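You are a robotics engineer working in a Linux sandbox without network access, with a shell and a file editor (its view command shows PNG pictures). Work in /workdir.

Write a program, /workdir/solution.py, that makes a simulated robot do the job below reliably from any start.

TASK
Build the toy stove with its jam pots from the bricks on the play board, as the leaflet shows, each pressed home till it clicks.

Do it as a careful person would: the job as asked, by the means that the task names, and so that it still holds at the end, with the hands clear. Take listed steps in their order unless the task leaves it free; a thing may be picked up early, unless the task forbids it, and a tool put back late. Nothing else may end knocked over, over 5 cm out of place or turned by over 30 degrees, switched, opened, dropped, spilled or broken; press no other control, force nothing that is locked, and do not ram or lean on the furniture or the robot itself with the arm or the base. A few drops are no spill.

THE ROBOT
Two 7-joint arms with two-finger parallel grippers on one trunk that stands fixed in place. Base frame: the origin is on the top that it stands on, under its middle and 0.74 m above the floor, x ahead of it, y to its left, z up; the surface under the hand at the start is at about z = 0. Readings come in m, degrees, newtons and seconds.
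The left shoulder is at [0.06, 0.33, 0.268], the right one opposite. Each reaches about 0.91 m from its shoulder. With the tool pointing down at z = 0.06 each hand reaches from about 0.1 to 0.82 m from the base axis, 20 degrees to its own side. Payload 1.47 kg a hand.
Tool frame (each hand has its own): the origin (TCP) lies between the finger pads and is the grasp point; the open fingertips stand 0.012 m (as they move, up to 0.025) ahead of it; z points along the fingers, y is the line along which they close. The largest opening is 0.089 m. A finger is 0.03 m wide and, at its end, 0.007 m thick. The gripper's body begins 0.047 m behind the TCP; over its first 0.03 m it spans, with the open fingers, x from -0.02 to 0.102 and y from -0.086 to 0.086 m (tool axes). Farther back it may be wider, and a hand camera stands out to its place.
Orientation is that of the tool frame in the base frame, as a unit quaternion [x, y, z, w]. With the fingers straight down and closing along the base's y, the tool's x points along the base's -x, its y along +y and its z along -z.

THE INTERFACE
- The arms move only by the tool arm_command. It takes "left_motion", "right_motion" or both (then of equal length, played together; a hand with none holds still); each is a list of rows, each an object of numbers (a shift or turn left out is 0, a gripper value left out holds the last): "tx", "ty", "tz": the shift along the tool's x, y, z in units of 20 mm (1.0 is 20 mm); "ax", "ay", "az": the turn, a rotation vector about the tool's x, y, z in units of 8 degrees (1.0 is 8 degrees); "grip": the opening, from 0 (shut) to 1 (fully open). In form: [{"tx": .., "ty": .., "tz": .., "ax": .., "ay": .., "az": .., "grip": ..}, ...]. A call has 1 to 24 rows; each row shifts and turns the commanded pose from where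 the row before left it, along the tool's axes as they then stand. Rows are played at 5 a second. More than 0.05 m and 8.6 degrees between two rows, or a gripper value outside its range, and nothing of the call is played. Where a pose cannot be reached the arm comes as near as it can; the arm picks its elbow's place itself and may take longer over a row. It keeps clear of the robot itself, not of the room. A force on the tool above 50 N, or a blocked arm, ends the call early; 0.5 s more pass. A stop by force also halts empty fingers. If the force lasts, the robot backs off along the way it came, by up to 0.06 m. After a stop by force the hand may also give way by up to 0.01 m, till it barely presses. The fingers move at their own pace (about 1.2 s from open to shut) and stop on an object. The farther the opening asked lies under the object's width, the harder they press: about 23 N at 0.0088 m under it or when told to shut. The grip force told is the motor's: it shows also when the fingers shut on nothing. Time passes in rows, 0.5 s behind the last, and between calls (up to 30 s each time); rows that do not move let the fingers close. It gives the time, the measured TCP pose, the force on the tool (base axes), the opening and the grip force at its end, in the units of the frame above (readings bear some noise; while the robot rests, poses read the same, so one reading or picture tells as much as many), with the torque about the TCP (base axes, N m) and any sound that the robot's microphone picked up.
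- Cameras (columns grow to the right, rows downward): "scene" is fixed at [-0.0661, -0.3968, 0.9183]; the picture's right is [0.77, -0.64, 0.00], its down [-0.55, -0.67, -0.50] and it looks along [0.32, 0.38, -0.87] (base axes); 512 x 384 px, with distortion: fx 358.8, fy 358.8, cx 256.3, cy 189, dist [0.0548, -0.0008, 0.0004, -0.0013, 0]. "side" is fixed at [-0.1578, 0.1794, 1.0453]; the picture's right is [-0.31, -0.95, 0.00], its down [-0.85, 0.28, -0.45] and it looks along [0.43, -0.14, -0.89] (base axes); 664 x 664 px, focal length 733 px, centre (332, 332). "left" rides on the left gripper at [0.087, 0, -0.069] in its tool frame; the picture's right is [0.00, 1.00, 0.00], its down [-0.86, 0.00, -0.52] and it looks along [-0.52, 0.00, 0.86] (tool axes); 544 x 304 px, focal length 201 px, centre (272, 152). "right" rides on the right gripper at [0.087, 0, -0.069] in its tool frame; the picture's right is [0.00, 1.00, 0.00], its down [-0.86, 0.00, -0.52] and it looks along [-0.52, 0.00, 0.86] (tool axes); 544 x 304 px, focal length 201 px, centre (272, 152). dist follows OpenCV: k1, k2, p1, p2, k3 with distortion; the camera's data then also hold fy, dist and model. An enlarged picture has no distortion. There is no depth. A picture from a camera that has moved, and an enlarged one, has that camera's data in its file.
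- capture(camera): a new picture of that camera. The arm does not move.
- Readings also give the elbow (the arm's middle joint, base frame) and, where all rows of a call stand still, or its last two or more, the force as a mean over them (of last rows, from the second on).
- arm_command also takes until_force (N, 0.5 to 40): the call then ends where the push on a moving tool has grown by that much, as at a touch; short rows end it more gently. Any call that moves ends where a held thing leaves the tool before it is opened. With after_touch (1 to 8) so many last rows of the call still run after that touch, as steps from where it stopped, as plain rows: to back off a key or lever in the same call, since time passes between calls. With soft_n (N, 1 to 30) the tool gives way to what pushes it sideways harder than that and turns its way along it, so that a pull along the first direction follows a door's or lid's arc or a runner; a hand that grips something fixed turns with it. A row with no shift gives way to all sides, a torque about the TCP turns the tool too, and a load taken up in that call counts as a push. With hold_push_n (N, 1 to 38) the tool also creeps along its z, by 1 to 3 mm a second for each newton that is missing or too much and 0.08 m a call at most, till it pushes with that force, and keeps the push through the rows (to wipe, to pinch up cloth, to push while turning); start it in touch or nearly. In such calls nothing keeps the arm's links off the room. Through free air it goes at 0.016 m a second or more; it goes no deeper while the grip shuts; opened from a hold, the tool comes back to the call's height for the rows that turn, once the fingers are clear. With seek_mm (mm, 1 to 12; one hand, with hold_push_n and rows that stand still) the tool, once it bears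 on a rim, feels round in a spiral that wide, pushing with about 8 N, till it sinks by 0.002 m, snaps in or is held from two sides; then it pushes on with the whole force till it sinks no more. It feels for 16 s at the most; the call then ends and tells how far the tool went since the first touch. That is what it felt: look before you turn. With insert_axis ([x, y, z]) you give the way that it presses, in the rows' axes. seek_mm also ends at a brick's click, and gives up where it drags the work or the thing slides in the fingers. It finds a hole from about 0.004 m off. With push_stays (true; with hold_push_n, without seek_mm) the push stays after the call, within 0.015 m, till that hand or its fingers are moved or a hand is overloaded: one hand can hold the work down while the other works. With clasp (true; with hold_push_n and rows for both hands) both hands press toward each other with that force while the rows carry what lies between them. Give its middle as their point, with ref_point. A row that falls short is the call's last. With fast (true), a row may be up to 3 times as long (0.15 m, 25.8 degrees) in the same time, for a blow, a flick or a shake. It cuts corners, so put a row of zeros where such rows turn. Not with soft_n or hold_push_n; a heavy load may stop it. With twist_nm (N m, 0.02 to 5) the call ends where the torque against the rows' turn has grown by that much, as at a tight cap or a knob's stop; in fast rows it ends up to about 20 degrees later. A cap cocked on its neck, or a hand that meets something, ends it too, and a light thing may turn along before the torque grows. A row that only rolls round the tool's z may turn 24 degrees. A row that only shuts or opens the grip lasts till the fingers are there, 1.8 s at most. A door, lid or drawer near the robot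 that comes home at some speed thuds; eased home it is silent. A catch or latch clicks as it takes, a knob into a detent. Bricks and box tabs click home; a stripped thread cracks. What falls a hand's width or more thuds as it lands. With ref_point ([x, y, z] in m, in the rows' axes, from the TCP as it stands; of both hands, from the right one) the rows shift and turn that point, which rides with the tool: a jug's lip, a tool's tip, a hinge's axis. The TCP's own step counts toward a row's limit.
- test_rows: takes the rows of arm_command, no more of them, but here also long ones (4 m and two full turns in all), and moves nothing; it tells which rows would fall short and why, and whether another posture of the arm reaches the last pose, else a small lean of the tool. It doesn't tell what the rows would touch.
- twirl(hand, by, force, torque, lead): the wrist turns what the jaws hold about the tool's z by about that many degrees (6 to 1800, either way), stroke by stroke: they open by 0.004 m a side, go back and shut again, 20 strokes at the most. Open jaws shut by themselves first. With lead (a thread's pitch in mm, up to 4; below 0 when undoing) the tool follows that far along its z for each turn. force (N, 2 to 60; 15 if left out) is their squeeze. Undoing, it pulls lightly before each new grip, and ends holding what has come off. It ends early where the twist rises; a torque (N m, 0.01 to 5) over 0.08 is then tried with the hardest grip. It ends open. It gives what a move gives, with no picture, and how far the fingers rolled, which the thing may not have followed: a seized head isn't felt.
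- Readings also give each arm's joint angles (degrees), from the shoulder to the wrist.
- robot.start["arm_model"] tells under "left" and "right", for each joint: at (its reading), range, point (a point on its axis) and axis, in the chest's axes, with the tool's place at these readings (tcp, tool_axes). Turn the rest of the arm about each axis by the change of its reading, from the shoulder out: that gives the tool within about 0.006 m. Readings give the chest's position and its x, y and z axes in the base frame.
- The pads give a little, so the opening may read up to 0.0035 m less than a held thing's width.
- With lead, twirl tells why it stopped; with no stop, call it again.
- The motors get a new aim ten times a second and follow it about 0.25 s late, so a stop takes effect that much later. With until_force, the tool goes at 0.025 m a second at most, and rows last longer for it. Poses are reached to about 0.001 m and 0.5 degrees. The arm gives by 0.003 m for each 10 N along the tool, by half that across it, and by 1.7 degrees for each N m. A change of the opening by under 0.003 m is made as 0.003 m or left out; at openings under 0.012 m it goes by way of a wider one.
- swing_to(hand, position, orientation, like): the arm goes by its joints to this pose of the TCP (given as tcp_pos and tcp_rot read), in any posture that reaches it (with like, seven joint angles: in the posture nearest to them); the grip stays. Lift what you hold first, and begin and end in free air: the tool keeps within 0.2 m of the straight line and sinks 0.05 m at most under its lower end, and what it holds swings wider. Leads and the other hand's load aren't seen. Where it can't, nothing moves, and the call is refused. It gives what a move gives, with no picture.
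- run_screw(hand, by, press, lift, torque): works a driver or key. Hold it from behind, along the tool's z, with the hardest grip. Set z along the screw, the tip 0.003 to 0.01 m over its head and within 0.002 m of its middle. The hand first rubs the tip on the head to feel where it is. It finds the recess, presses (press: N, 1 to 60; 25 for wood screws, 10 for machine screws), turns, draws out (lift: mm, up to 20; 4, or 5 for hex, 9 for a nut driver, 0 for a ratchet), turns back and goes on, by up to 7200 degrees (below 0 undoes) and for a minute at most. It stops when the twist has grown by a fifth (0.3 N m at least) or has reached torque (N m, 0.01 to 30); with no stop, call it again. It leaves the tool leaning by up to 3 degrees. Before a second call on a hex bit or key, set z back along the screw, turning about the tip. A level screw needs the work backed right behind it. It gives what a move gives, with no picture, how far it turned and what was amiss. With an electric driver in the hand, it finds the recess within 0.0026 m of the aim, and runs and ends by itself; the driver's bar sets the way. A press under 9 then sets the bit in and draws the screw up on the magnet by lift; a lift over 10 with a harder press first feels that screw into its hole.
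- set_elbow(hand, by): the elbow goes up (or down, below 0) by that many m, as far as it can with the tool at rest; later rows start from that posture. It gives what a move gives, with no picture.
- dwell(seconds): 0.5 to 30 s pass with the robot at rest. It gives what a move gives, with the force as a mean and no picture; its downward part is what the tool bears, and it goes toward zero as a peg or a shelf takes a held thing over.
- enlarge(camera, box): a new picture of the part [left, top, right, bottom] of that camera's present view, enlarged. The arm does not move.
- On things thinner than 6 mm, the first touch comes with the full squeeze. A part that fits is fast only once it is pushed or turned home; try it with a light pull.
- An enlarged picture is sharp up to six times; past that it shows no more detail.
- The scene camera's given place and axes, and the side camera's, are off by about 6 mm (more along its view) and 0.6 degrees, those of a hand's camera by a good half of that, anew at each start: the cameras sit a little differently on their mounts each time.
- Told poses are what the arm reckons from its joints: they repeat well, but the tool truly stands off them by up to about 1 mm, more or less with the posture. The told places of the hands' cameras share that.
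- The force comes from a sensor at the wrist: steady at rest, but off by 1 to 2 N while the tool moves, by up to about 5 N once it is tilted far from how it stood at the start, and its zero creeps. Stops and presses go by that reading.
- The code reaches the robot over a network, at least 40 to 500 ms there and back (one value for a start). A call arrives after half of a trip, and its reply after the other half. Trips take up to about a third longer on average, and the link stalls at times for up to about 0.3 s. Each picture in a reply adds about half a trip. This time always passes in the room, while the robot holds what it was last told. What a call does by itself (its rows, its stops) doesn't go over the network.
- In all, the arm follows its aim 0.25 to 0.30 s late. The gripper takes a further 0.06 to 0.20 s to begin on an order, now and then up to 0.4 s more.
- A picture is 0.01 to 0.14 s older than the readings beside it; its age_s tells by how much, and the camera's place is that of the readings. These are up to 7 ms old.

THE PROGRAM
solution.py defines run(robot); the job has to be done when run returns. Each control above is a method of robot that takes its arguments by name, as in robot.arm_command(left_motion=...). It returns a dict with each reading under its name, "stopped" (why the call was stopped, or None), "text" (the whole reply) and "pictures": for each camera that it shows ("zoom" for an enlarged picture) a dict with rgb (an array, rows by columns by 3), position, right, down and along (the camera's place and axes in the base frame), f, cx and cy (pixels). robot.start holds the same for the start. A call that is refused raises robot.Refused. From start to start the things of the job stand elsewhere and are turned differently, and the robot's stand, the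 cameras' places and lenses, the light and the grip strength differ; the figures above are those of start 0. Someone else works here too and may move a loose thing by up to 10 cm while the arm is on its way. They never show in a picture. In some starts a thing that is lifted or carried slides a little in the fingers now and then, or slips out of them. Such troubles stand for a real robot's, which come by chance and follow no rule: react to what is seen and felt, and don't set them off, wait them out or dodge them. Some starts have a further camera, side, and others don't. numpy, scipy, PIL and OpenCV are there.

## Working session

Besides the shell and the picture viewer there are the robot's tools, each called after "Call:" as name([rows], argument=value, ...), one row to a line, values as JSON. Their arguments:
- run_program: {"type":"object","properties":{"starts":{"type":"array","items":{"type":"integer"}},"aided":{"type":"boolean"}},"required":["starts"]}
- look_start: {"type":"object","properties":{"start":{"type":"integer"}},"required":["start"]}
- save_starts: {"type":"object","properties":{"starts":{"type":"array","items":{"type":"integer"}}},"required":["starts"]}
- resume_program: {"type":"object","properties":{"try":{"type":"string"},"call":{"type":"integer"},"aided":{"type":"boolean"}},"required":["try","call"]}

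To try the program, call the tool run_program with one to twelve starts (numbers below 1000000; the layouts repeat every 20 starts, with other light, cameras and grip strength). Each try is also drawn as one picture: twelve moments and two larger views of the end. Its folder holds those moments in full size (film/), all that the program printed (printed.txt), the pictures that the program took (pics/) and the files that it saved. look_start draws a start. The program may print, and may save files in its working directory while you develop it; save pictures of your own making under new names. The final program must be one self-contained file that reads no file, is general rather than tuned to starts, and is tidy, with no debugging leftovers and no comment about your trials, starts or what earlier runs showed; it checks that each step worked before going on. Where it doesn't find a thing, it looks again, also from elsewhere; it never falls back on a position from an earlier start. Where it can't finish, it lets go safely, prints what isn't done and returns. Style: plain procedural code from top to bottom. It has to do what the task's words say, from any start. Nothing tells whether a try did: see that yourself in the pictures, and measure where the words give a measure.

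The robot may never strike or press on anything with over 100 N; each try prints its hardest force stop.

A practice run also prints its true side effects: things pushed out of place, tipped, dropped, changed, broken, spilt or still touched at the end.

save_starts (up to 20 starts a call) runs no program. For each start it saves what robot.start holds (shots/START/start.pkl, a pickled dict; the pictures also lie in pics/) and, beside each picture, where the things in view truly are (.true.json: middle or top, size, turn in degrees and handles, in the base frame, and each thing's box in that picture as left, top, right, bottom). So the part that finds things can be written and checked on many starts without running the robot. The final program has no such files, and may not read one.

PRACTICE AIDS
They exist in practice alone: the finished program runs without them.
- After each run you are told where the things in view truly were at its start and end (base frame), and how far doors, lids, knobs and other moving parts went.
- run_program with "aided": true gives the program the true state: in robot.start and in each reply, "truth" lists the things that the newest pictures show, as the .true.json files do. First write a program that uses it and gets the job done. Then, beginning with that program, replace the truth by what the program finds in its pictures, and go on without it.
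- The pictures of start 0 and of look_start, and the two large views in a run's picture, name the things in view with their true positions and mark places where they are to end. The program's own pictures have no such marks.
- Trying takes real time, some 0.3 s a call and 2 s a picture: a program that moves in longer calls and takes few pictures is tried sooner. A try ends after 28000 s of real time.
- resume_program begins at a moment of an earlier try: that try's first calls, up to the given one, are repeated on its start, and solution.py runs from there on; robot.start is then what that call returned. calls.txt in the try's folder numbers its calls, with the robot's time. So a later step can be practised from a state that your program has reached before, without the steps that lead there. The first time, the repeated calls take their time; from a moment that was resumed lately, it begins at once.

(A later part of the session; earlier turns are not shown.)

```bash
cd /workdir && ls && wc -l src/*.py && cat build.sh && cat src/a_model.py
```

```text
__pycache__
build.sh
dev.py
exp
mk.sh
montage.py
pics
runs
shots
solution.py
src
start0
t1.py
t2.py
tools_rect.py
truth.json
v
  205 src/a_model.py
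  137 src/b_fit.py
  112 src/c_room.py
  191 src/d_arm.py
  178 src/e_look.py
  154 src/f_find.py
   37 src/y_run.py
   19 src/z_dev.py
 1033 total
#!/bin/bash
# build.sh [final] : src/*.py -> solution.py (final: without the lines marked #D)
cd /workdir
if [ "$1" = final ]; then cat $(ls src/*.py | grep -v z_dev) | grep -v '#D$' > solution.py; else cat src/*.py > solution.py; fi
python3 -m py_compile solution.py && wc -l solution.py
"""Build the toy stove with its jam pots from the loose bricks around the play board."""
from functools import lru_cache

import cv2
import numpy as np
from scipy import ndimage
from scipy.optimize import least_squares
from scipy.spatial.transform import Rotation

# ---------------------------------------------------------------- the bricks and the leaflet

PITCH, TALL, FLAT = 0.016, 0.0192, 0.0064
STUD_R, HOLE_R, STUD_H, PLAY, SEAM = 0.00464, 0.0029, 0.00425, 0.00025, 0.0004
BOARD = 0.006

# shape: studs along its x, studs along its y, height of the body, round or not
SHAPES = {
    "base plate": (8, 6, FLAT, False),
    "2x3 brick": (3, 2, TALL, False),
    "3x3 plate": (3, 3, FLAT, False),
    "1x6 brick": (6, 1, TALL, False),
    "1x2 brick": (2, 1, TALL, False),
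    "round brick": (2, 2, TALL, True),
    "round plate": (2, 2, FLAT, True),
    "small round brick": (1, 1, TALL, True),
}

# The leaflet's steps: colour, shape, first column from the left, first row from the front,
# height above the base plate's top, and the turn of the brick's long side against the plate's.
HOB = 2 * TALL + FLAT
STEPS = (
    ("black", "2x3 brick", 3, 1, 0, 90),
    ("white", "2x3 brick", 1, 1, 0, 90),
    ("white", "2x3 brick", 5, 1, 0, 90),
    ("orange", "2x3 brick", 3, 1, TALL, 90),
    ("white", "2x3 brick", 1, 1, TALL, 90),
    ("white", "2x3 brick", 5, 1, TALL, 90),
    ("grey", "3x3 plate", 1, 1, 2 * TALL, 0),
    ("grey", "3x3 plate", 4, 1, 2 * TALL, 0),
    ("white", "1x6 brick", 1, 3, HOB, 0),
    ("purple", "round brick", 1, 1, HOB, 0),
    ("blue", "round brick", 5, 1, HOB, 0),
    ("red", "round plate", 1, 1, HOB + TALL, 0),
    ("blue", "round brick", 5, 1, HOB + TALL, 0),
    ("yellow", "1x2 brick", 3, 3, HOB + TALL, 0),
    ("black", "round plate", 5, 1, HOB + 2 * TALL, 0),
    ("red", "small round brick", 7, 0, 0, 0),
)

# ---------------------------------------------------------------- poses, as 4 x 4 matrices


def pose(position=(0, 0, 0), turn=(0, 0, 0)):
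    """The pose with this position and this rotation vector (radians)."""
    T = np.eye(4)
    T[:3, :3] = cv2.Rodrigues(np.array(turn, float))[0]
    T[:3, 3] = position
    return T


def spin(axis, degrees):
    return pose(turn=np.eye(3)["xyz".index(axis)] * np.radians(degrees))


def inverse(T):
    out = np.eye(4)
    out[:3, :3] = T[:3, :3].T
    out[:3, 3] = -T[:3, :3].T @ T[:3, 3]
    return out


def apply(T, points):
    return np.asarray(points) @ T[:3, :3].T + T[:3, 3]


def turn_of(T):
    return Rotation.from_matrix(T[:3, :3]).as_rotvec()


def norm(v):
    return np.linalg.norm(v, axis=-1)


def wrap(degrees, period=360):
    return (degrees + period / 2) % period - period / 2


def heading(v):
    return np.degrees(np.arctan2(v[1], v[0]))


def tilt_of(T):
    return np.degrees(np.arccos(np.clip(T[2, 2], -1, 1)))


# ---------------------------------------------------------------- edge models
# A solid is (pose of its middle, half sizes, round or not). A brick's origin is the middle of its foot.


def half_size(shape):
    nx, ny, height, _ = SHAPES[shape]
    return np.array([nx * PITCH / 2 - PLAY, ny * PITCH / 2 - PLAY, height / 2])


def seat_of(step):
    """Where a step's brick belongs, in the base plate's axes."""
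    _, shape, column, row, height, turn = step
    wide, deep = SHAPES[shape][1::-1] if turn else SHAPES[shape][:2]
    return pose(((column + wide / 2 - 4) * PITCH, (row + deep / 2 - 3) * PITCH, FLAT + height)) @ spin("z", turn)


def symmetry(shape):
    """The least turn, in degrees, that leaves a brick as it was."""
    nx, ny = SHAPES[shape][:2]
    return 180 if nx != ny else 90 if nx > 1 else 15


def middle_of(shape, T):
    return apply(T, (0, 0, SHAPES[shape][2] / 2))


def stud_places(shape):
    nx, ny, height, _ = SHAPES[shape]
    return [np.array([(i - (nx - 1) / 2) * PITCH, (j - (ny - 1) / 2) * PITCH, height])
            for i in range(nx) for j in range(ny)]


def body_solid(shape, T):
    half = half_size(shape)
    return T @ pose((0, 0, half[2])), half, SHAPES[shape][3]


def solids_of(shape, T):
    stud = np.array([STUD_R, STUD_R, STUD_H / 2])
    return [body_solid(shape, T)] + [(T @ pose(p + (0, 0, STUD_H / 2)), stud, True) for p in stud_places(shape)]


def line_samples(a, b, step):
    a, b = np.array(a, float), np.array(b, float)
    count = max(2, int(norm(b - a) / step))
    points = a + (b - a) * ((np.arange(count) + 0.5) / count)[:, None]
    return np.hstack([points, np.tile((b - a) / norm(b - a), (count, 1))])


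def circle_samples(centre, radius, step):
    count = max(12, 4 * int(np.pi * radius / step / 2))
    angle = (np.arange(count) + 0.5) * 2 * np.pi / count
    c, s, zero = np.cos(angle), np.sin(angle), np.zeros(count)
    return np.hstack([np.asarray(centre) + radius * np.stack([c, s, zero], 1), np.stack([-s, c, zero], 1)])


def edges_of(shape, eye, step):
    """Rows of (point, direction, class) on a brick's edges as seen from eye, all in the brick's axes."""
    a, b, _ = half_size(shape)
    height = SHAPES[shape][2]
    parts = []
    if SHAPES[shape][3]:
        parts += [(circle_samples((0, 0, height), a, step), 0), (circle_samples((0, 0, SEAM), a, step), 1)]
        if norm(eye[:2]) > 1.05 * a:
            for side in (-1, 1):
                angle = np.arctan2(eye[1], eye[0]) + side * np.arccos(a / norm(eye[:2]))
                x, y = a * np.cos(angle), a * np.sin(angle)
                parts.append((line_samples((x, y, SEAM), (x, y, height), step), 2))
    else:
        corners = [(a, b), (-a, b), (-a, -b), (a, -b)]
        for p, q in zip(corners, corners[1:] + corners[:1]):
            parts += [(line_samples((*p, height), (*q, height), step), 0), (line_samples((*p, SEAM), (*q, SEAM), step), 1),
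                      (line_samples((*p, SEAM), (*p, height), step), 2)]
    for p in stud_places(shape):
        top = p + (0, 0, STUD_H)
        parts += [(circle_samples(top, STUD_R, step), 3), (circle_samples(top, HOLE_R, step), 4),
                  (circle_samples(p, STUD_R, step), 5)]
    return np.vstack([np.column_stack([rows, np.full(len(rows), kind)]) for rows, kind in parts])


def hidden(points, eye, solids, skin=0.00015):
    """Which points cannot be seen from eye."""
    out = np.zeros(len(points), bool)
    for T, half, is_round in solids:
        start = (points - T[:3, 3]) @ T[:3, :3]
        way = (eye - points) @ T[:3, :3] + 1e-12
        half = half - skin
        t1, t2 = (-half - start) / way, (half - start) / way
        enter, leave = np.minimum(t1, t2), np.maximum(t1, t2)
        if is_round:
            a = way[:, 0] ** 2 + way[:, 1] ** 2
            b = start[:, 0] * way[:, 0] + start[:, 1] * way[:, 1]
            root = np.sqrt(np.maximum(b * b - a * (start[:, 0] ** 2 + start[:, 1] ** 2 - half[0] ** 2), 0))
            enter[:, 0], leave[:, 0] = (-b - root) / a, (-b + root) / a
        out |= np.maximum(enter.max(1), 0) < np.minimum(leave.min(1), 1)
    return out


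def visible_edges(parts, T, eye, blockers, step):
    """The edge samples, in the model's axes, that show when a model of (shape, pose) parts stands at T."""
    eye = apply(inverse(T), eye)
    rows, solids = [], [(inverse(T) @ B, half, is_round) for B, half, is_round in blockers]
    for shape, P in parts:
        own = edges_of(shape, apply(inverse(P), eye), step)
        rows.append(np.hstack([apply(P, own[:, :3]), own[:, 3:6] @ P[:3, :3].T, own[:, 6:]]))
        solids += solids_of(shape, P)
    rows = np.vstack(rows)
    for solid in sorted(solids, key=lambda solid: -solid[1].prod()):
        rows = rows[~hidden(rows[:, :3], eye, [solid])]
    return rows
```

```bash
cd /workdir && cat src/b_fit.py src/c_room.py
```

```text
# ---------------------------------------------------------------- fitting models to pictures


def camera_pose(picture):
    T = np.eye(4)
    T[:3, :3] = Rotation.from_matrix(np.array([picture[k] for k in ("right", "down", "along")]).T).as_matrix()
    T[:3, 3] = picture["position"]
    return T


def make_view(picture, correction=np.eye(4)):
    """A picture with its camera's corrected pose, its gradients, its field of edge directions
    and its tone: warmth, greenness and light."""
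    told = camera_pose(picture)
    rgb = np.asarray(picture["rgb"], np.float32)
    smooth = cv2.GaussianBlur(np.sqrt(rgb + 6), (0, 0), 0.9)
    gx, gy = cv2.Scharr(smooth, cv2.CV_32F, 1, 0) / 32, cv2.Scharr(smooth, cv2.CV_32F, 0, 1) / 32
    xx, yy, xy = (gx * gx).sum(2), (gy * gy).sum(2), (gx * gy).sum(2)
    grain = float(np.sqrt(np.percentile(xx + yy, 35))) + 0.004
    scale = (xx + yy) * 0.5 + 0.5 * cv2.GaussianBlur(xx + yy, (0, 0), 2.0) + (2.5 * grain) ** 2
    field = np.dstack([(xx - yy) / scale, 2 * xy / scale])
    red, green, blue = np.log(cv2.GaussianBlur(rgb, (0, 0), 1.2) + 4).transpose(2, 0, 1)
    return {"T": told @ correction, "told": told, "rgb": rgb, "gx": gx, "gy": gy, "grain": grain, "field": field,
            "tone": np.dstack([red - blue, green - (red + blue) / 2, green]),
            "f": picture["f"], "centre": np.array([picture["cx"], picture["cy"]]) - 0.5,
            "size": np.array(rgb.shape[1::-1])}


def project(view, points):
    q = apply(inverse(view["T"]), points)
    return view["f"] * q[..., :2] / np.maximum(q[..., 2:], 1e-3) + view["centre"]


def in_picture(view, pixels, border=0):
    return ((pixels > border) & (pixels < view["size"] - 1 - border)).all(-1)


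def on_level(view, pixels, z):
    """Where the rays through these pixels come down to height z."""
    flat = (np.asarray(pixels, float) - view["centre"]) / view["f"]
    rays = np.concatenate([flat, np.ones(flat.shape[:-1] + (1,))], -1) @ view["T"][:3, :3].T
    return view["T"][:3, 3] + rays * (z - view["T"][2, 3]) / np.minimum(rays[..., 2:], -1e-3)


def pixel_size(view, point):
    return max(apply(inverse(view["T"]), point)[2], 0.04) / view["f"]


def sample(image, pixels):
    pixels = np.asarray(pixels, np.float32)
    return cv2.remap(image, pixels[..., 0], pixels[..., 1], cv2.INTER_LINEAR, borderMode=cv2.BORDER_CONSTANT)


def project_edges(view, rows, T):
    """Pixels of the edge samples and the edges' normals in the picture."""
    pixels = project(view, apply(T, rows[:, :3]))
    along = project(view, apply(T, rows[:, :3] + 1e-4 * rows[:, 3:6])) - pixels
    along /= norm(along)[:, None] + 1e-12
    return pixels, np.stack([-along[:, 1], along[:, 0]], 1)


def slide_search(view, rows, T, reach):
    """The best match of the edges when shifted by up to reach (m) across the view: its score and pose."""
    if len(rows) < 8:
        return 0.0, T
    pixels, normals = project_edges(view, rows, T)
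    middle = apply(T, rows[:, :3].mean(0))
    size = pixel_size(view, middle)
    keep = in_picture(view, pixels, -reach / size)
    if keep.sum() < 8:
        return 0.0, T
    cells, (nx, ny) = np.round(pixels[keep]).astype(int), normals[keep].T
    low, span = cells.min(0), int(reach / size) + 1
    width, height = cells.max(0) - low + 1
    template = np.zeros((height, width, 2), np.float32)
    np.add.at(template, (cells[:, 1] - low[1], cells[:, 0] - low[0]), np.stack([nx * nx - ny * ny, 2 * nx * ny], 1))
    shift = np.array([[1, 0, span - low[0]], [0, 1, span - low[1]]], float)
    window = cv2.warpAffine(view["field"], shift, (width + 2 * span, height + 2 * span), flags=cv2.INTER_NEAREST)
    scores = cv2.GaussianBlur(cv2.matchTemplate(window, template, cv2.TM_CCORR), (0, 0), max(0.7, 0.0003 / size))
    _, best, _, place = cv2.minMaxLoc(scores)
    moved = on_level(view, project(view, middle) + np.array(place) - span, middle[2])
    return best / keep.sum(), pose(moved - middle) @ T


def edge_offsets(view, pixels, normals, reach):
    """How far along its normal the picture's edge lies from each sample, and how clear that edge is (0 to 1)."""
    steps = np.arange(-np.ceil(2 * reach) - 1, np.ceil(2 * reach) + 2) / 2
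    spots = pixels[:, None] + steps[None, :, None] * normals[:, None]
    gx, gy = sample(view["gx"], spots), sample(view["gy"], spots)
    nx, ny = normals[:, None, :1], normals[:, None, 1:]
    across, along = norm(gx * nx + gy * ny), norm(gy * nx - gx * ny)
    before, here, after = across[:, :-2], across[:, 1:-1], across[:, 2:]
    peaks = (here >= before) & (here > after) & (here > 1.5 * along[:, 1:-1])
    merit = peaks * np.sqrt(here) * np.exp(-(steps[1:-1] / reach) ** 2)
    pick = np.arange(len(pixels)), merit.argmax(1)
    bend = np.minimum(before[pick] - 2 * here[pick] + after[pick], -1e-9)
    offsets = steps[1:-1][pick[1]] + np.clip(0.25 * (before[pick] - after[pick]) / bend, -0.5, 0.5)
    clear = here[pick] ** 2 / (here[pick] ** 2 + (3 * view["grain"]) ** 2)
    return offsets, clear * peaks[pick] * in_picture(view, pixels, 3)


def refine(views, parts, T, blockers=(), prior=None, reach=0.0012):
    """Fit a model's pose to the edges in the views. prior is (pose, spread of shift and turn in the model's axes).
    Gives the pose and the share of the model's edges that the pictures bear out."""
    anchor, spread = prior or (T, (0.02, 0.02, 0.02, 0.5, 0.5, 0.5))
    stiff = 1 / np.array(spread) ** 2
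    for stage in (1.0, 0.6, 0.35):
        models = []
        for view in views:
            size = pixel_size(view, T[:3, 3])
            step = float(np.clip(3 * size, 0.0008, 0.002))
            models.append((view, visible_edges(parts, T, view["T"][:3, 3], blockers, step), size))
        for _ in range(4):
            off = inverse(T) @ anchor
            A, b = np.diag(stiff), stiff * np.concatenate([off[:3, 3], turn_of(off)])
            good, count = 0.0, 1e-9
            for view, rows, size in models:
                if len(rows) == 0:
                    continue
                window = max(stage * reach / size, 1.5)
                pixels, normals = project_edges(view, rows, T)
                offsets, clear = edge_offsets(view, pixels, normals, window)
                M = inverse(view["T"]) @ T
                q = apply(M, rows[:, :3])
                pull = np.column_stack([normals, -(normals * q[:, :2]).sum(1) / q[:, 2]]) * view["f"] / q[:, 2:]
                pull = pull @ M[:3, :3]
                J = np.hstack([pull, np.cross(rows[:, :3], pull)])
                weight = clear / (1 + (2.5 * offsets / window) ** 2) * (size / 0.0006) ** 2
                A += J.T @ (weight[:, None] * J)
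                b += J.T @ (weight * offsets)
                good += (clear * (np.abs(offsets) < max(1.0, 0.0004 / size))).sum()
                count += in_picture(view, pixels, 3).sum()
            change = np.linalg.solve(A, b)
            T = T @ pose(change[:3], change[3:])
    return T, good / count


# ---------------------------------------------------------------- the gripper and the room round it

HANDS = {"left": 1, "right": -1}
OPENING = 0.0889
FINGER = ((0.0, 0.018, 0.007), (0.018, 0.039, 0.0115), (0.039, 0.053, 0.017), (0.053, 0.08, 0.041))
FINGER_HALF = 0.015
HOUSING = (((-0.021, 0, -0.08), (0.021, 0.05, -0.047)), ((-0.045, 0, -0.295), (0.045, 0.045, -0.077)),
           ((-0.06, 0, -0.13), (-0.035, 0.025, -0.078)), ((0.04, 0, -0.13), (0.105, 0.02, -0.058)))
CELL = 0.004
CORNER = np.array([-0.05, -0.9])
CELLS = CORNER + CELL * np.dstack(np.mgrid[:225, :470])


def tip_reach(width):
    """How far the fingertips stand ahead of the TCP at this opening."""
    return np.sqrt(0.055 ** 2 - (width / 2 - 0.009) ** 2) - 0.03


def gripper_boxes(closed, opened):
    """Low and high corners, in the tool's axes, of what the gripper's +y half sweeps between two openings."""
    tip = tip_reach(closed)
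    fingers = [((-FINGER_HALF, closed / 2, tip - end), (FINGER_HALF, opened / 2 + thick, tip - begin))
               for begin, end, thick in FINGER]
    return np.array(fingers + list(HOUSING))


def finger_solids(tool, width):
    boxes = gripper_boxes(width, width)[:len(FINGER)]
    return [(tool @ pose((low + high) / 2 * (1, side, 1)), (high - low) / 2 + 0.0006, False)
            for low, high in boxes for side in (1, -1)]


@lru_cache
def surface_points(shape):
    """Points all over a brick, 2 to 3 mm apart."""
    points = []
    for T, half, is_round in solids_of(shape, np.eye(4)):
        lattice = np.stack(np.meshgrid(*[np.linspace(-1, 1, int(2 * h / 0.0028) + 2) for h in half]), -1).reshape(-1, 3)
        lattice = lattice[np.abs(lattice).max(1) == 1]
        if is_round:
            lattice[:, :2] /= np.maximum(norm(lattice[:, :2]), 1)[:, None]
        points.append(apply(T, lattice * half))
    return np.vstack(points)


def built_parts(job):
    return [(shape, job["plate"] @ seat) for shape, seat in job["model"]]


def obstacle_points(job, near, skip=None):
    """Points on the model and on the loose bricks near a place."""
    parts = built_parts(job) + [(brick["shape"], brick["T"]) for brick in job["loose"] if brick is not skip]
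    return np.vstack([np.zeros((0, 3))] + [apply(T, surface_points(shape)) for shape, T in parts
                                           if norm(T[:2, 3] - near[:2]) < 0.2])


def cell_value(grid, points):
    index = np.round((np.asarray(points)[..., :2] - CORNER) / CELL).astype(int)
    return grid[np.clip(index[..., 0], 0, grid.shape[0] - 1), np.clip(index[..., 1], 0, grid.shape[1] - 1)]


def gap_to_points(tool, boxes, points):
    local = apply(inverse(tool), points)
    local[:, 1] = np.abs(local[:, 1])
    local = local[(local[:, 1] < 0.1) & (np.abs(local[:, 0]) < 0.12) & (local[:, 2] < 0.045)]
    outside = np.maximum(boxes[None, :, 0] - local[:, None], local[:, None] - boxes[None, :, 1])
    return norm(np.maximum(outside, 0)).min(initial=0.02)


def gap_to_tall_things(job, tool, boxes):
    shares = np.stack(np.meshgrid((0, 0.5, 1), (0, 0.5, 1), np.linspace(0, 1, 5)), -1).reshape(-1, 3)
    points = (boxes[:, None, 0] + shares * (boxes[:, None, 1] - boxes[:, None, 0])).reshape(-1, 3)
    return cell_value(job["room"], apply(tool, np.vstack([points, points * (1, -1, 1)]))).min()


def gap_to_floor(job, tool, closed, opened):
    corners = apply(tool, [(x, side * (width / 2 + out), tip_reach(width)) for x in (-FINGER_HALF, 0, FINGER_HALF)
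                           for side in (1, -1) for width in (closed, opened) for out in (0, FINGER[0][2])])
    return (corners[:, 2] - cell_value(job["floor"], corners)).min()


def robot_solids(job, extra):
    """The arms' feet and the camera post."""
    discs = [(job["shoulder"][hand], 0.06) for hand in HANDS] + [((0, 0), 0.05), ((0.045, 0), 0.025)]
    return [(pose((*centre, 0.14)), np.array([radius + extra, radius + extra, 0.15]), True) for centre, radius in discs]


def disc(radius):
    size = 2 * int(round(radius)) + 1
    return cv2.getStructuringElement(cv2.MORPH_ELLIPSE, (size, size))


def update_room(job):
    """Work out the floor's height and the distance to the nearest tall thing from all that was seen so far.
    Each cell is judged by the views that look down on it most steeply."""
    covered = np.uint8(job["slant of bare"] > job["slant of seen"] + 0.25)
    for shape, T in built_parts(job) + [(brick["shape"], brick["T"]) for brick in job["loose"]]:
        outline = np.int32(np.round((apply(T, surface_points(shape))[:, :2] - CORNER) / CELL))[:, ::-1]
        cv2.fillConvexPoly(covered, cv2.convexHull(np.ascontiguousarray(outline)), 0)
    core = cv2.morphologyEx(covered, cv2.MORPH_OPEN, disc(0.034 / CELL))
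    tall = (cv2.dilate(core, disc(0.016 / CELL)) & cv2.morphologyEx(covered, cv2.MORPH_OPEN, disc(0.01 / CELL))) > 0
    for T, half, _ in robot_solids(job, 0):
        tall |= norm(CELLS - T[:2, 3]) < half[0]
    job["room"] = ndimage.distance_transform_edt(~tall) * CELL
    labels, count = ndimage.label(cv2.morphologyEx(np.uint8(job["board"]), cv2.MORPH_OPEN, disc(2)))
    board = np.zeros(tall.shape, np.uint8)
    if count:
        largest = labels == 1 + np.bincount(labels.ravel())[1:].argmax()
        cv2.fillConvexPoly(board, cv2.convexHull(cv2.findNonZero(np.uint8(largest))), 1)
    job["floor"] = BOARD * cv2.dilate(board, disc(1))
```

```bash
cd /workdir && cat src/d_arm.py src/e_look.py
```

```text
# ---------------------------------------------------------------- moving the arms

WRIST = 0.247
INNER = 0.245
LOOKOUT = 0.25
ROW_KEYS = ("tx", "ty", "tz", "ax", "ay", "az")


def tool_pose(job, hand):
    return pose(job["read"][hand + "_tcp_pos"], Rotation.from_quat(job["read"][hand + "_tcp_rot"]).as_rotvec())


def width_of(job, hand):
    return job["read"][hand + "_gripper_width"]


def downward(position, yaw, lean=(0, 0, 0)):
    """The tool pointing down, its camera looking along the heading yaw, then leant by a rotation vector."""
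    return pose(position, lean) @ spin("z", yaw) @ spin("y", 180)


def yaw_and_lean(tool):
    axis = np.cross((0, 0, -1), tool[:3, 2])
    lean = axis * np.arccos(np.clip(-tool[2, 2], -1, 1)) / (norm(axis) + 1e-12)
    return heading(-(pose(turn=-lean) @ tool)[:3, 0]), lean


def wrist_offset(job, hand, tool):
    return (tool[:3, 3] - WRIST * tool[:3, 2])[:2] - job["shoulder"][hand]


def wrist_roll(job, hand, tool):
    """About where the last joint stands for this pose: from 0 at one of its stops to 360 at the other."""
    return (yaw_and_lean(tool)[0] - heading(wrist_offset(job, hand, tool))) % 360


def strain(job, hand, tool, inner=0.195):
    """How awkward a pose is for the arm; infinite where it is out of reach."""
    radius, roll = norm(wrist_offset(job, hand, tool)), abs(wrist_roll(job, hand, tool) - 180)
    if not inner <= radius <= 0.76 or roll > 158:
        return np.inf
    return 40 * max(0.25 - radius, 0) + 3 * max(radius - 0.42, 0) + max(roll - 115, 0) / 25


def row_between(a, b):
    step = inverse(a) @ b
    return dict(zip(ROW_KEYS, [*map(float, step[:3, 3] / 0.02), *map(float, np.degrees(turn_of(step)) / 8)]))


def subdivide(poses, step, degrees=8.3):
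    """The same way in steps no longer than these."""
    out = [poses[0]]
    for a, b in zip(poses, poses[1:]):
        shift, turn = b[:3, 3] - a[:3, 3], turn_of(inverse(a) @ b)
        count = int(max(norm(shift) / step, np.degrees(norm(turn)) / degrees)) + 1
        out += [pose(shift * k / count) @ a @ pose(turn=turn * k / count) for k in range(1, count + 1)]
    return out


def command(job, hand, rows, **options):
    job["read"] = job["robot"].arm_command(**{hand + "_motion": rows}, **options)
    trace(job, hand, len(rows), options)  #D
    return job["read"]["stopped"] is None


def move(job, hand, poses, step=0.048, width=None, **options):
    """Take the tool through these poses and let it settle; false if something stopped it."""
    poses = subdivide([tool_pose(job, hand)] + poses, step)
    rows = [row_between(a, b) for a, b in zip(poses, poses[1:])] + [{}]
    if width is not None:
        rows[0]["grip"] = min(width / OPENING, 1.0)
    return all(command(job, hand, rows[k:k + 24], **options) for k in range(0, len(rows), 24))


def set_width(job, hand, width):
    command(job, hand, [{"grip": min(width / OPENING, 1.0)}])


def arrived(job, hand, goal):
    off = inverse(goal) @ tool_pose(job, hand)
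    return norm(off[:3, 3]) < 0.008 and norm(turn_of(off)) < np.radians(4)


def reachable(job, hand, poses):
    poses = [tool_pose(job, hand)] + poses
    rows = [row_between(a, b) for a, b in zip(poses, poses[1:])]
    try:
        text = job["robot"].test_rows(**{hand + "_motion": rows})["text"]
    except job["robot"].Refused:
        return False
    if "fall short" in text: log(job, "  test_rows:", re.sub(r"(, \d+)+", "..", text)[:200])  #D
    return "fall short" not in text


def pushed_out(job, hand, position):
    offset = position[:2] - job["shoulder"][hand]
    return np.array([*(job["shoulder"][hand] + offset * max(INNER / norm(offset), 1)), position[2]])


def crossing(job, hand, start, goal):
    """Poses from start to goal that keep off the shoulder and never roll the wrist past its stops."""
    joint = 180 + job["roll sense"][hand] * job["read"][hand + "_joint angles"][6]
    rolls = joint + wrap(wrist_roll(job, hand, start) - joint), wrist_roll(job, hand, goal)
    leans = yaw_and_lean(start)[1], yaw_and_lean(goal)[1]
    count = int(max(norm(goal[:3, 3] - start[:3, 3]) / 0.07, abs(rolls[1] - rolls[0]) / 32,
                    norm(leans[1] - leans[0]) / 0.3)) + 1
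    poses = []
    for share in np.arange(1, count) / count:
        position = pushed_out(job, hand, start[:3, 3] + share * (goal[:3, 3] - start[:3, 3]))
        lean = leans[0] + share * (leans[1] - leans[0])
        bearing = heading(wrist_offset(job, hand, downward(position, 0, lean)))
        poses.append(downward(position, bearing + rolls[0] + share * (rolls[1] - rolls[0]), lean))
    return poses + [goal]


def sweep(job, hand, goal, width=None):
    """Go to a pose in the open air above the board."""
    poses = crossing(job, hand, tool_pose(job, hand), goal)
    return reachable(job, hand, poses) and move(job, hand, poses, width=width) and arrived(job, hand, goal)


def raised(tool, height):
    """The pose drawn back along the tool, or straight up if it leans far, till it is that high."""
    way = -tool[:3, 2] if tool[2, 2] < -0.9 else np.array([0, 0, 1]) - 0.5 * tool[:3, 2]
    return pose(way / way[2] * max(height - tool[2, 3], 0)) @ tool


def in_the_open(job, hand, tool):
    """The nearest pose at which the hand can turn freely."""
    radius = norm(CELLS - job["shoulder"][hand])
    cells = CELLS[(job["room"] > 0.125) & (radius > INNER) & (radius < 0.7)]
    shift = cells[norm(cells - tool[:2, 3]).argmin()] - tool[:2, 3] if len(cells) else np.zeros(2)
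    return pose((*shift, 0)) @ tool if norm(shift) > CELL else tool


def way_is_clear(job, poses, boxes, load):
    """Whether the gripper and its load (a shape with its pose in the hand, or None) touch nothing on this way."""
    poses = subdivide(poses, 0.015, 10)
    allowed = min(0.012, *(gap_to_tall_things(job, poses[k], boxes) - CELL for k in (0, -1)))
    if any(gap_to_tall_things(job, tool, boxes) < allowed for tool in poses):
        return False
    model = np.vstack([apply(T, surface_points(shape)) for shape, T in built_parts(job)])[::5]
    if load:
        points = apply(load[1], surface_points(load[0]))
        reach = np.abs(points[:, 1]).max()
        boxes = np.vstack([boxes, [[(points[:, 0].min(), 0, points[:, 2].min()),
                                    (points[:, 0].max(), reach, points[:, 2].max())]]])
    allowed = min(0.012, *(gap_to_points(poses[k], boxes, model) - 0.001 for k in (0, -1)))
    return all(gap_to_points(tool, boxes, model) >= allowed for tool in poses)


def plan_way(job, hand, goal, width, load=None, beyond=()):
    """A clear way that the arm can go: up, out into the open, across, in and down. None if there is none.
    The poses beyond the goal must be within reach, too."""
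    start, boxes = tool_pose(job, hand), gripper_boxes(min(width, width_of(job, hand)), max(width, width_of(job, hand)))
    tests = 0
    for height in (0.09, 0.125, 0.16, 0.21):
        up, over = raised(start, height), raised(goal, height)
        out, back = in_the_open(job, hand, up), in_the_open(job, hand, over)
        choices = [[up] + crossing(job, hand, up, over), [up, out] + crossing(job, hand, out, back) + [over]]
        for way in choices:
            way = way + [goal]
            way = [b for a, b in zip([start] + way, way) if not np.allclose(a, b, atol=1e-5)] or [goal]
            if tests < 3 and way_is_clear(job, [start] + way, boxes, load):
                tests += 1
                if reachable(job, hand, way + list(beyond)):
                    return way
    return None


def travel(job, hand, goal, width=None, load=None):
    way = plan_way(job, hand, goal, width or width_of(job, hand), load)
    return way is not None and move(job, hand, way, width=width) and arrived(job, hand, goal)


def parking_pose(job, hand):
    position = pushed_out(job, hand, np.array([0.3, job["middle"] + HANDS[hand] * 0.34, LOOKOUT]))
    position = in_the_open(job, hand, pose(position))[:3, 3]
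    return downward(position, heading(position[:2] - job["shoulder"][hand]) + 180)


def park(job, hand):
    goal = parking_pose(job, hand)
    if norm(goal[:3, 3] - tool_pose(job, hand)[:3, 3]) > 0.03:
        travel(job, hand, goal)


def make_way_for(job, hand):
    park(job, "left" if hand == "right" else "right")


# ---------------------------------------------------------------- looking

UNSURE_HEIGHTS = np.arange(-5, 6) * 0.003


def look(job, hand, point=None, span=None):
    """A view from a hand's camera: all of it, or enlarged to a height of span (m) round a point."""
    if point is None:
        picture = job["robot"].capture(camera=hand)["pictures"][hand]
    else:
        lens = dict(job["lens"][hand], T=tool_pose(job, hand) @ job["mount"][hand] @ job["correction"][hand])
        half = lens["size"] / 2 * np.clip(span / pixel_size(lens, point) / lens["size"][1], 1 / 6, 1)
        middle = np.clip(project(lens, point), half, lens["size"] - half)
        box = [float(v) for v in (*(middle - half), *(middle + half))]
        picture = job["robot"].enlarge(camera=hand, box=box)["pictures"]["zoom"]
    view = make_view(picture, job["correction"][hand])
    view["fingers"] = finger_solids(tool_pose(job, hand), width_of(job, hand))
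    view["hand"] = hand
    keep(job, view)  #D
    return view


def pixel_grid(view):
    return np.dstack(np.meshgrid(*map(np.arange, view["size"])))


def silhouette(view, solids):
    mask = np.zeros(view["size"][::-1], np.uint8)
    angles = np.arange(24) * np.pi / 12
    for T, half, is_round in solids:
        ring = np.column_stack([np.cos(angles), np.sin(angles)]) if is_round else [(1, 1), (1, -1), (-1, 1), (-1, -1)]
        points = apply(T, np.array([(x, y, z) for x, y in ring for z in (-1, 1)]) * half)
        if (apply(inverse(view["T"]), points)[:, 2] > 0.005).all():
            cv2.fillConvexPoly(mask, cv2.convexHull(np.int32(np.round(project(view, points)))), 1)
    return mask


def learn_tones(job, view):
    """The board's tone, from round the base plate, and the table's, for this camera."""
    places = on_level(view, pixel_grid(view), BOARD)
    outside = (np.abs(apply(inverse(job["plate"]), places)[..., :2]) - half_size("base plate")[:2]).max(-1)
    board = np.median(view["tone"][(outside > 0.015) & (outside < 0.07) & (places[..., 0] > job["plate"][0, 3])], 0)
    warm = (view["tone"][..., 0] > board[0] + 0.5) & (view["tone"][..., 2] > board[2] - 0.7) & (outside < 0.35)
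    job["tones"][view["hand"]] = board, np.median(view["tone"][warm], 0) if warm.any() else board + (0.7, 0.03, 0)


def bare_ground(job, view):
    """The pixels that show the board, and those that show the board or the table."""
    board, table = job["tones"][view["hand"]]
    warmth, greenness, light = (view["tone"] - board).transpose(2, 0, 1)
    warmth = warmth / (table[0] - board[0])
    plain = (np.abs(greenness - np.clip(warmth, 0, 1) * (table[1] - board[1])) < 0.075) & (light > -1.15)
    on_board, on_table = plain & (np.abs(warmth) < 0.2), plain & (warmth > 0.72) & (warmth < 1.4)
    seam = cv2.dilate(np.uint8(on_board), disc(3)) & cv2.dilate(np.uint8(on_table), disc(3))
    return on_board, cv2.medianBlur(np.uint8(on_board | on_table | (plain & (seam > 0))), 3) > 0


def search(view, parts, guesses, reach, blockers=()):
    """The poses that the guesses slide to, with their weight of evidence, the best first."""
    found = []
    for T in guesses:
        rows = visible_edges(parts, T, view["T"][:3, 3], blockers, 0.0012)
        score, T = slide_search(view, rows, T, reach)
        found.append(((score - 0.2) * np.sqrt(len(rows)), T))
    return sorted(found, key=lambda entry: -entry[0])


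def outline_error(job, view, T, blockers):
    """The share of the base plate's area by which its green disagrees with this pose. Glare may pale it."""
    inside = silhouette(view, [body_solid("base plate", T)])
    covered = silhouette(view, [body_solid(shape, T @ seat) for shape, seat in job["model"][1:]] + list(blockers))
    near = silhouette(view, [(T, half_size("base plate") + (0.03, 0.03, 0), False)])
    margin = disc(0.004 / pixel_size(view, T[:3, 3]))
    counted = (near > 0) & (cv2.dilate(covered, margin) == 0)
    within, beyond = counted & (cv2.erode(inside, margin) > 0), counted & (cv2.dilate(inside, margin) == 0)
    if not within.any() or not beyond.any():
        return 1.0
    greenness = view["tone"][..., 1] - np.percentile(view["tone"][..., 1][beyond], 35)
    return ((greenness[within] < 0.03).sum() + (greenness[beyond] > 0.2).sum()) / within.sum()


def nearer_and_farther(view, T, heights):
    """The pose moved along the line of sight by each of these heights."""
    way = view["T"][:3, 3] - T[:3, 3]
    return [pose(way / way[2] * height) @ T for height in heights]


def fit_plate(job, view, guess, reach, turns=(0,), heights=(0,), blockers=()):
    """The pose of the base plate, with all that is built on it, near a guess; None if it isn't there.
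    The studs give the grid, and the outline tells which of its places is the right one."""
    model, blockers = job["model"], view["fingers"] + list(blockers)
    T = search(view, model, [guess @ spin("z", turn) for turn in turns], reach, blockers)[0][1]
    T = search(view, model, nearer_and_farther(view, T, heights), 0.006, blockers)[0][1]
    if outline_error(job, view, T, blockers) > 0.03:
        quarter = -90 * np.sign(wrap(heading(T[:3, 0]) - heading(guess[:3, 0])))
        places = [T @ pose((i * PITCH, j * PITCH, 0)) @ spin("z", turn)
                  for turn in (0, quarter) for i in (0, -1, 1, -2, 2) for j in (0, -1, 1, -2, 2)]
        T = min(places, key=lambda place: outline_error(job, view, place, blockers))
    if len(turns) > 1 or norm(T[:3, 3] - guess[:3, 3]) > 0.003:
        T = search(view, model, [T @ spin("z", turn) for turn in (-3, -1.5, 0, 1.5, 3)], 0.005, blockers)[0][1]
    T, quality = refine([view], model, T, blockers, (T, (0.01, 0.01, 0.004, 0.02, 0.02, 0.1)))
    error = outline_error(job, view, T, blockers)
    log(job, "  plate", fmt(T), "q %.2f outline %.3f" % (quality, error))  #D
    return T if quality > 0.5 and error < 0.06 else None


def spot_plate(job, hand):
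    """Look for the base plate anywhere in this hand's view."""
    wide = look(job, hand)
    greenness = wide["tone"][..., 1]
    mask = np.uint8(greenness > np.median(greenness) + 0.11) & (1 - silhouette(wide, wide["fingers"]))
    labels, count = ndimage.label(cv2.dilate(cv2.morphologyEx(mask, cv2.MORPH_OPEN, disc(1)), disc(3)))
    patches = []
    for label in range(1, count + 1):
        pixels = np.argwhere((labels == label) & (mask > 0))[:, ::-1]
        middle, sides, _ = cv2.minAreaRect(np.float32(on_level(wide, pixels, BOARD + FLAT)[:, :2]))
        patches.append((abs(max(sides) - 8 * PITCH) + abs(min(sides) - 6 * PITCH), middle))
    for misfit, middle in sorted(patches)[:3]:
        if misfit < 0.09 and norm(middle) < 0.7:
            guess = pose((*middle, BOARD)) @ spin("z", heading(job["plate"][:3, 0]))
            view = look(job, hand, guess[:3, 3] + (0, 0, 0.02), 0.2)
            T = fit_plate(job, view, guess, 0.035, range(-45, 46, 3), UNSURE_HEIGHTS)
            if T is not None:
                job["plate"] = level_pose(T, BOARD)
                learn_tones(job, wide)
                return True
    return False


def level_pose(T, z):
    return pose((*T[:2, 3], z)) @ spin("z", heading(T[:3, 0]))


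def calibrate(job, hand):
    """Find how the hand's camera really sits, from views of the base plate at several turns of the wrist."""
    sightings, plate = [], job["plate"]
    bearing = heading(plate[:2, 3] - job["shoulder"][hand])
    rolls = (290, 220, 140, 70) if wrist_roll(job, hand, tool_pose(job, hand)) > 180 else (70, 140, 220, 290)
    for roll, height in zip(rolls, (0.17, 0.12, 0.12, 0.17)):
        position = (downward((*plate[:2, 3], height), bearing + roll) @ pose((-0.02, 0, 0)))[:3, 3]
        if sweep(job, hand, downward(pushed_out(job, hand, position), bearing + roll)):
            view = look(job, hand, plate[:3, 3], 0.16)
            T = fit_plate(job, view, plate, 0.015, heights=UNSURE_HEIGHTS)
            if T is not None:
                sightings.append((view["told"], inverse(view["T"]) @ T))
    corners = half_size("base plate") * [(1, 1, 2), (1, -1, 2), (-1, 1, 2), (-1, -1, 2)]

    def errors(x):
        truth = apply(pose((x[6], x[7], 0)) @ plate @ spin("z", x[8]), corners)
        misses = [apply(told @ pose(x[:3], x[3:6]) @ seen, corners) - truth for told, seen in sightings]
        return np.concatenate([np.ravel(misses), 0.05 * x[:3], 0.03 * x[3:6]])

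    if len(sightings) < 3:
        return False
    x = least_squares(errors, np.zeros(9), x_scale=[0.001] * 3 + [0.01] * 3 + [0.001, 0.001, 1]).x
    log(job, "calibration", hand, fmt(pose(x[:3], x[3:6])), "worst %.2f" % (1000 * np.abs(errors(x)[:-6]).max()))  #D
    if np.abs(errors(x)[:-6]).max() > 0.002:
        return False
    job["correction"][hand] = pose(x[:3], x[3:6])
    job["plate"] = pose((x[6], x[7], 0)) @ plate @ spin("z", x[8])
    return True


def map_view(job, view, on_board, bare):
    """Enter what a whole view shows of the table into the map."""
    eye = view["T"][:3, 3]
    points = np.dstack([CELLS, np.full(CELLS.shape[:2], BOARD / 2)])
    pixels, slant = project(view, points), norm(CELLS - eye[:2]) / eye[2]
    seen = in_picture(view, pixels, 1) & (slant < 2.2)
    seen &= sample(cv2.dilate(silhouette(view, view["fingers"]), disc(5)), pixels) == 0
    seen[seen] = ~hidden(points[seen], eye, robot_solids(job, 0.006))
    job["slant of seen"] = np.where(seen, np.minimum(job["slant of seen"], slant), job["slant of seen"])
    free = seen & (sample(np.float32(bare), pixels) > 0.5)
    job["slant of bare"] = np.where(free, np.minimum(job["slant of bare"], slant), job["slant of bare"])
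    job["board"] |= seen & (slant < 1.2) & (sample(np.float32(on_board), pixels) > 0.5)
    return seen, free
```

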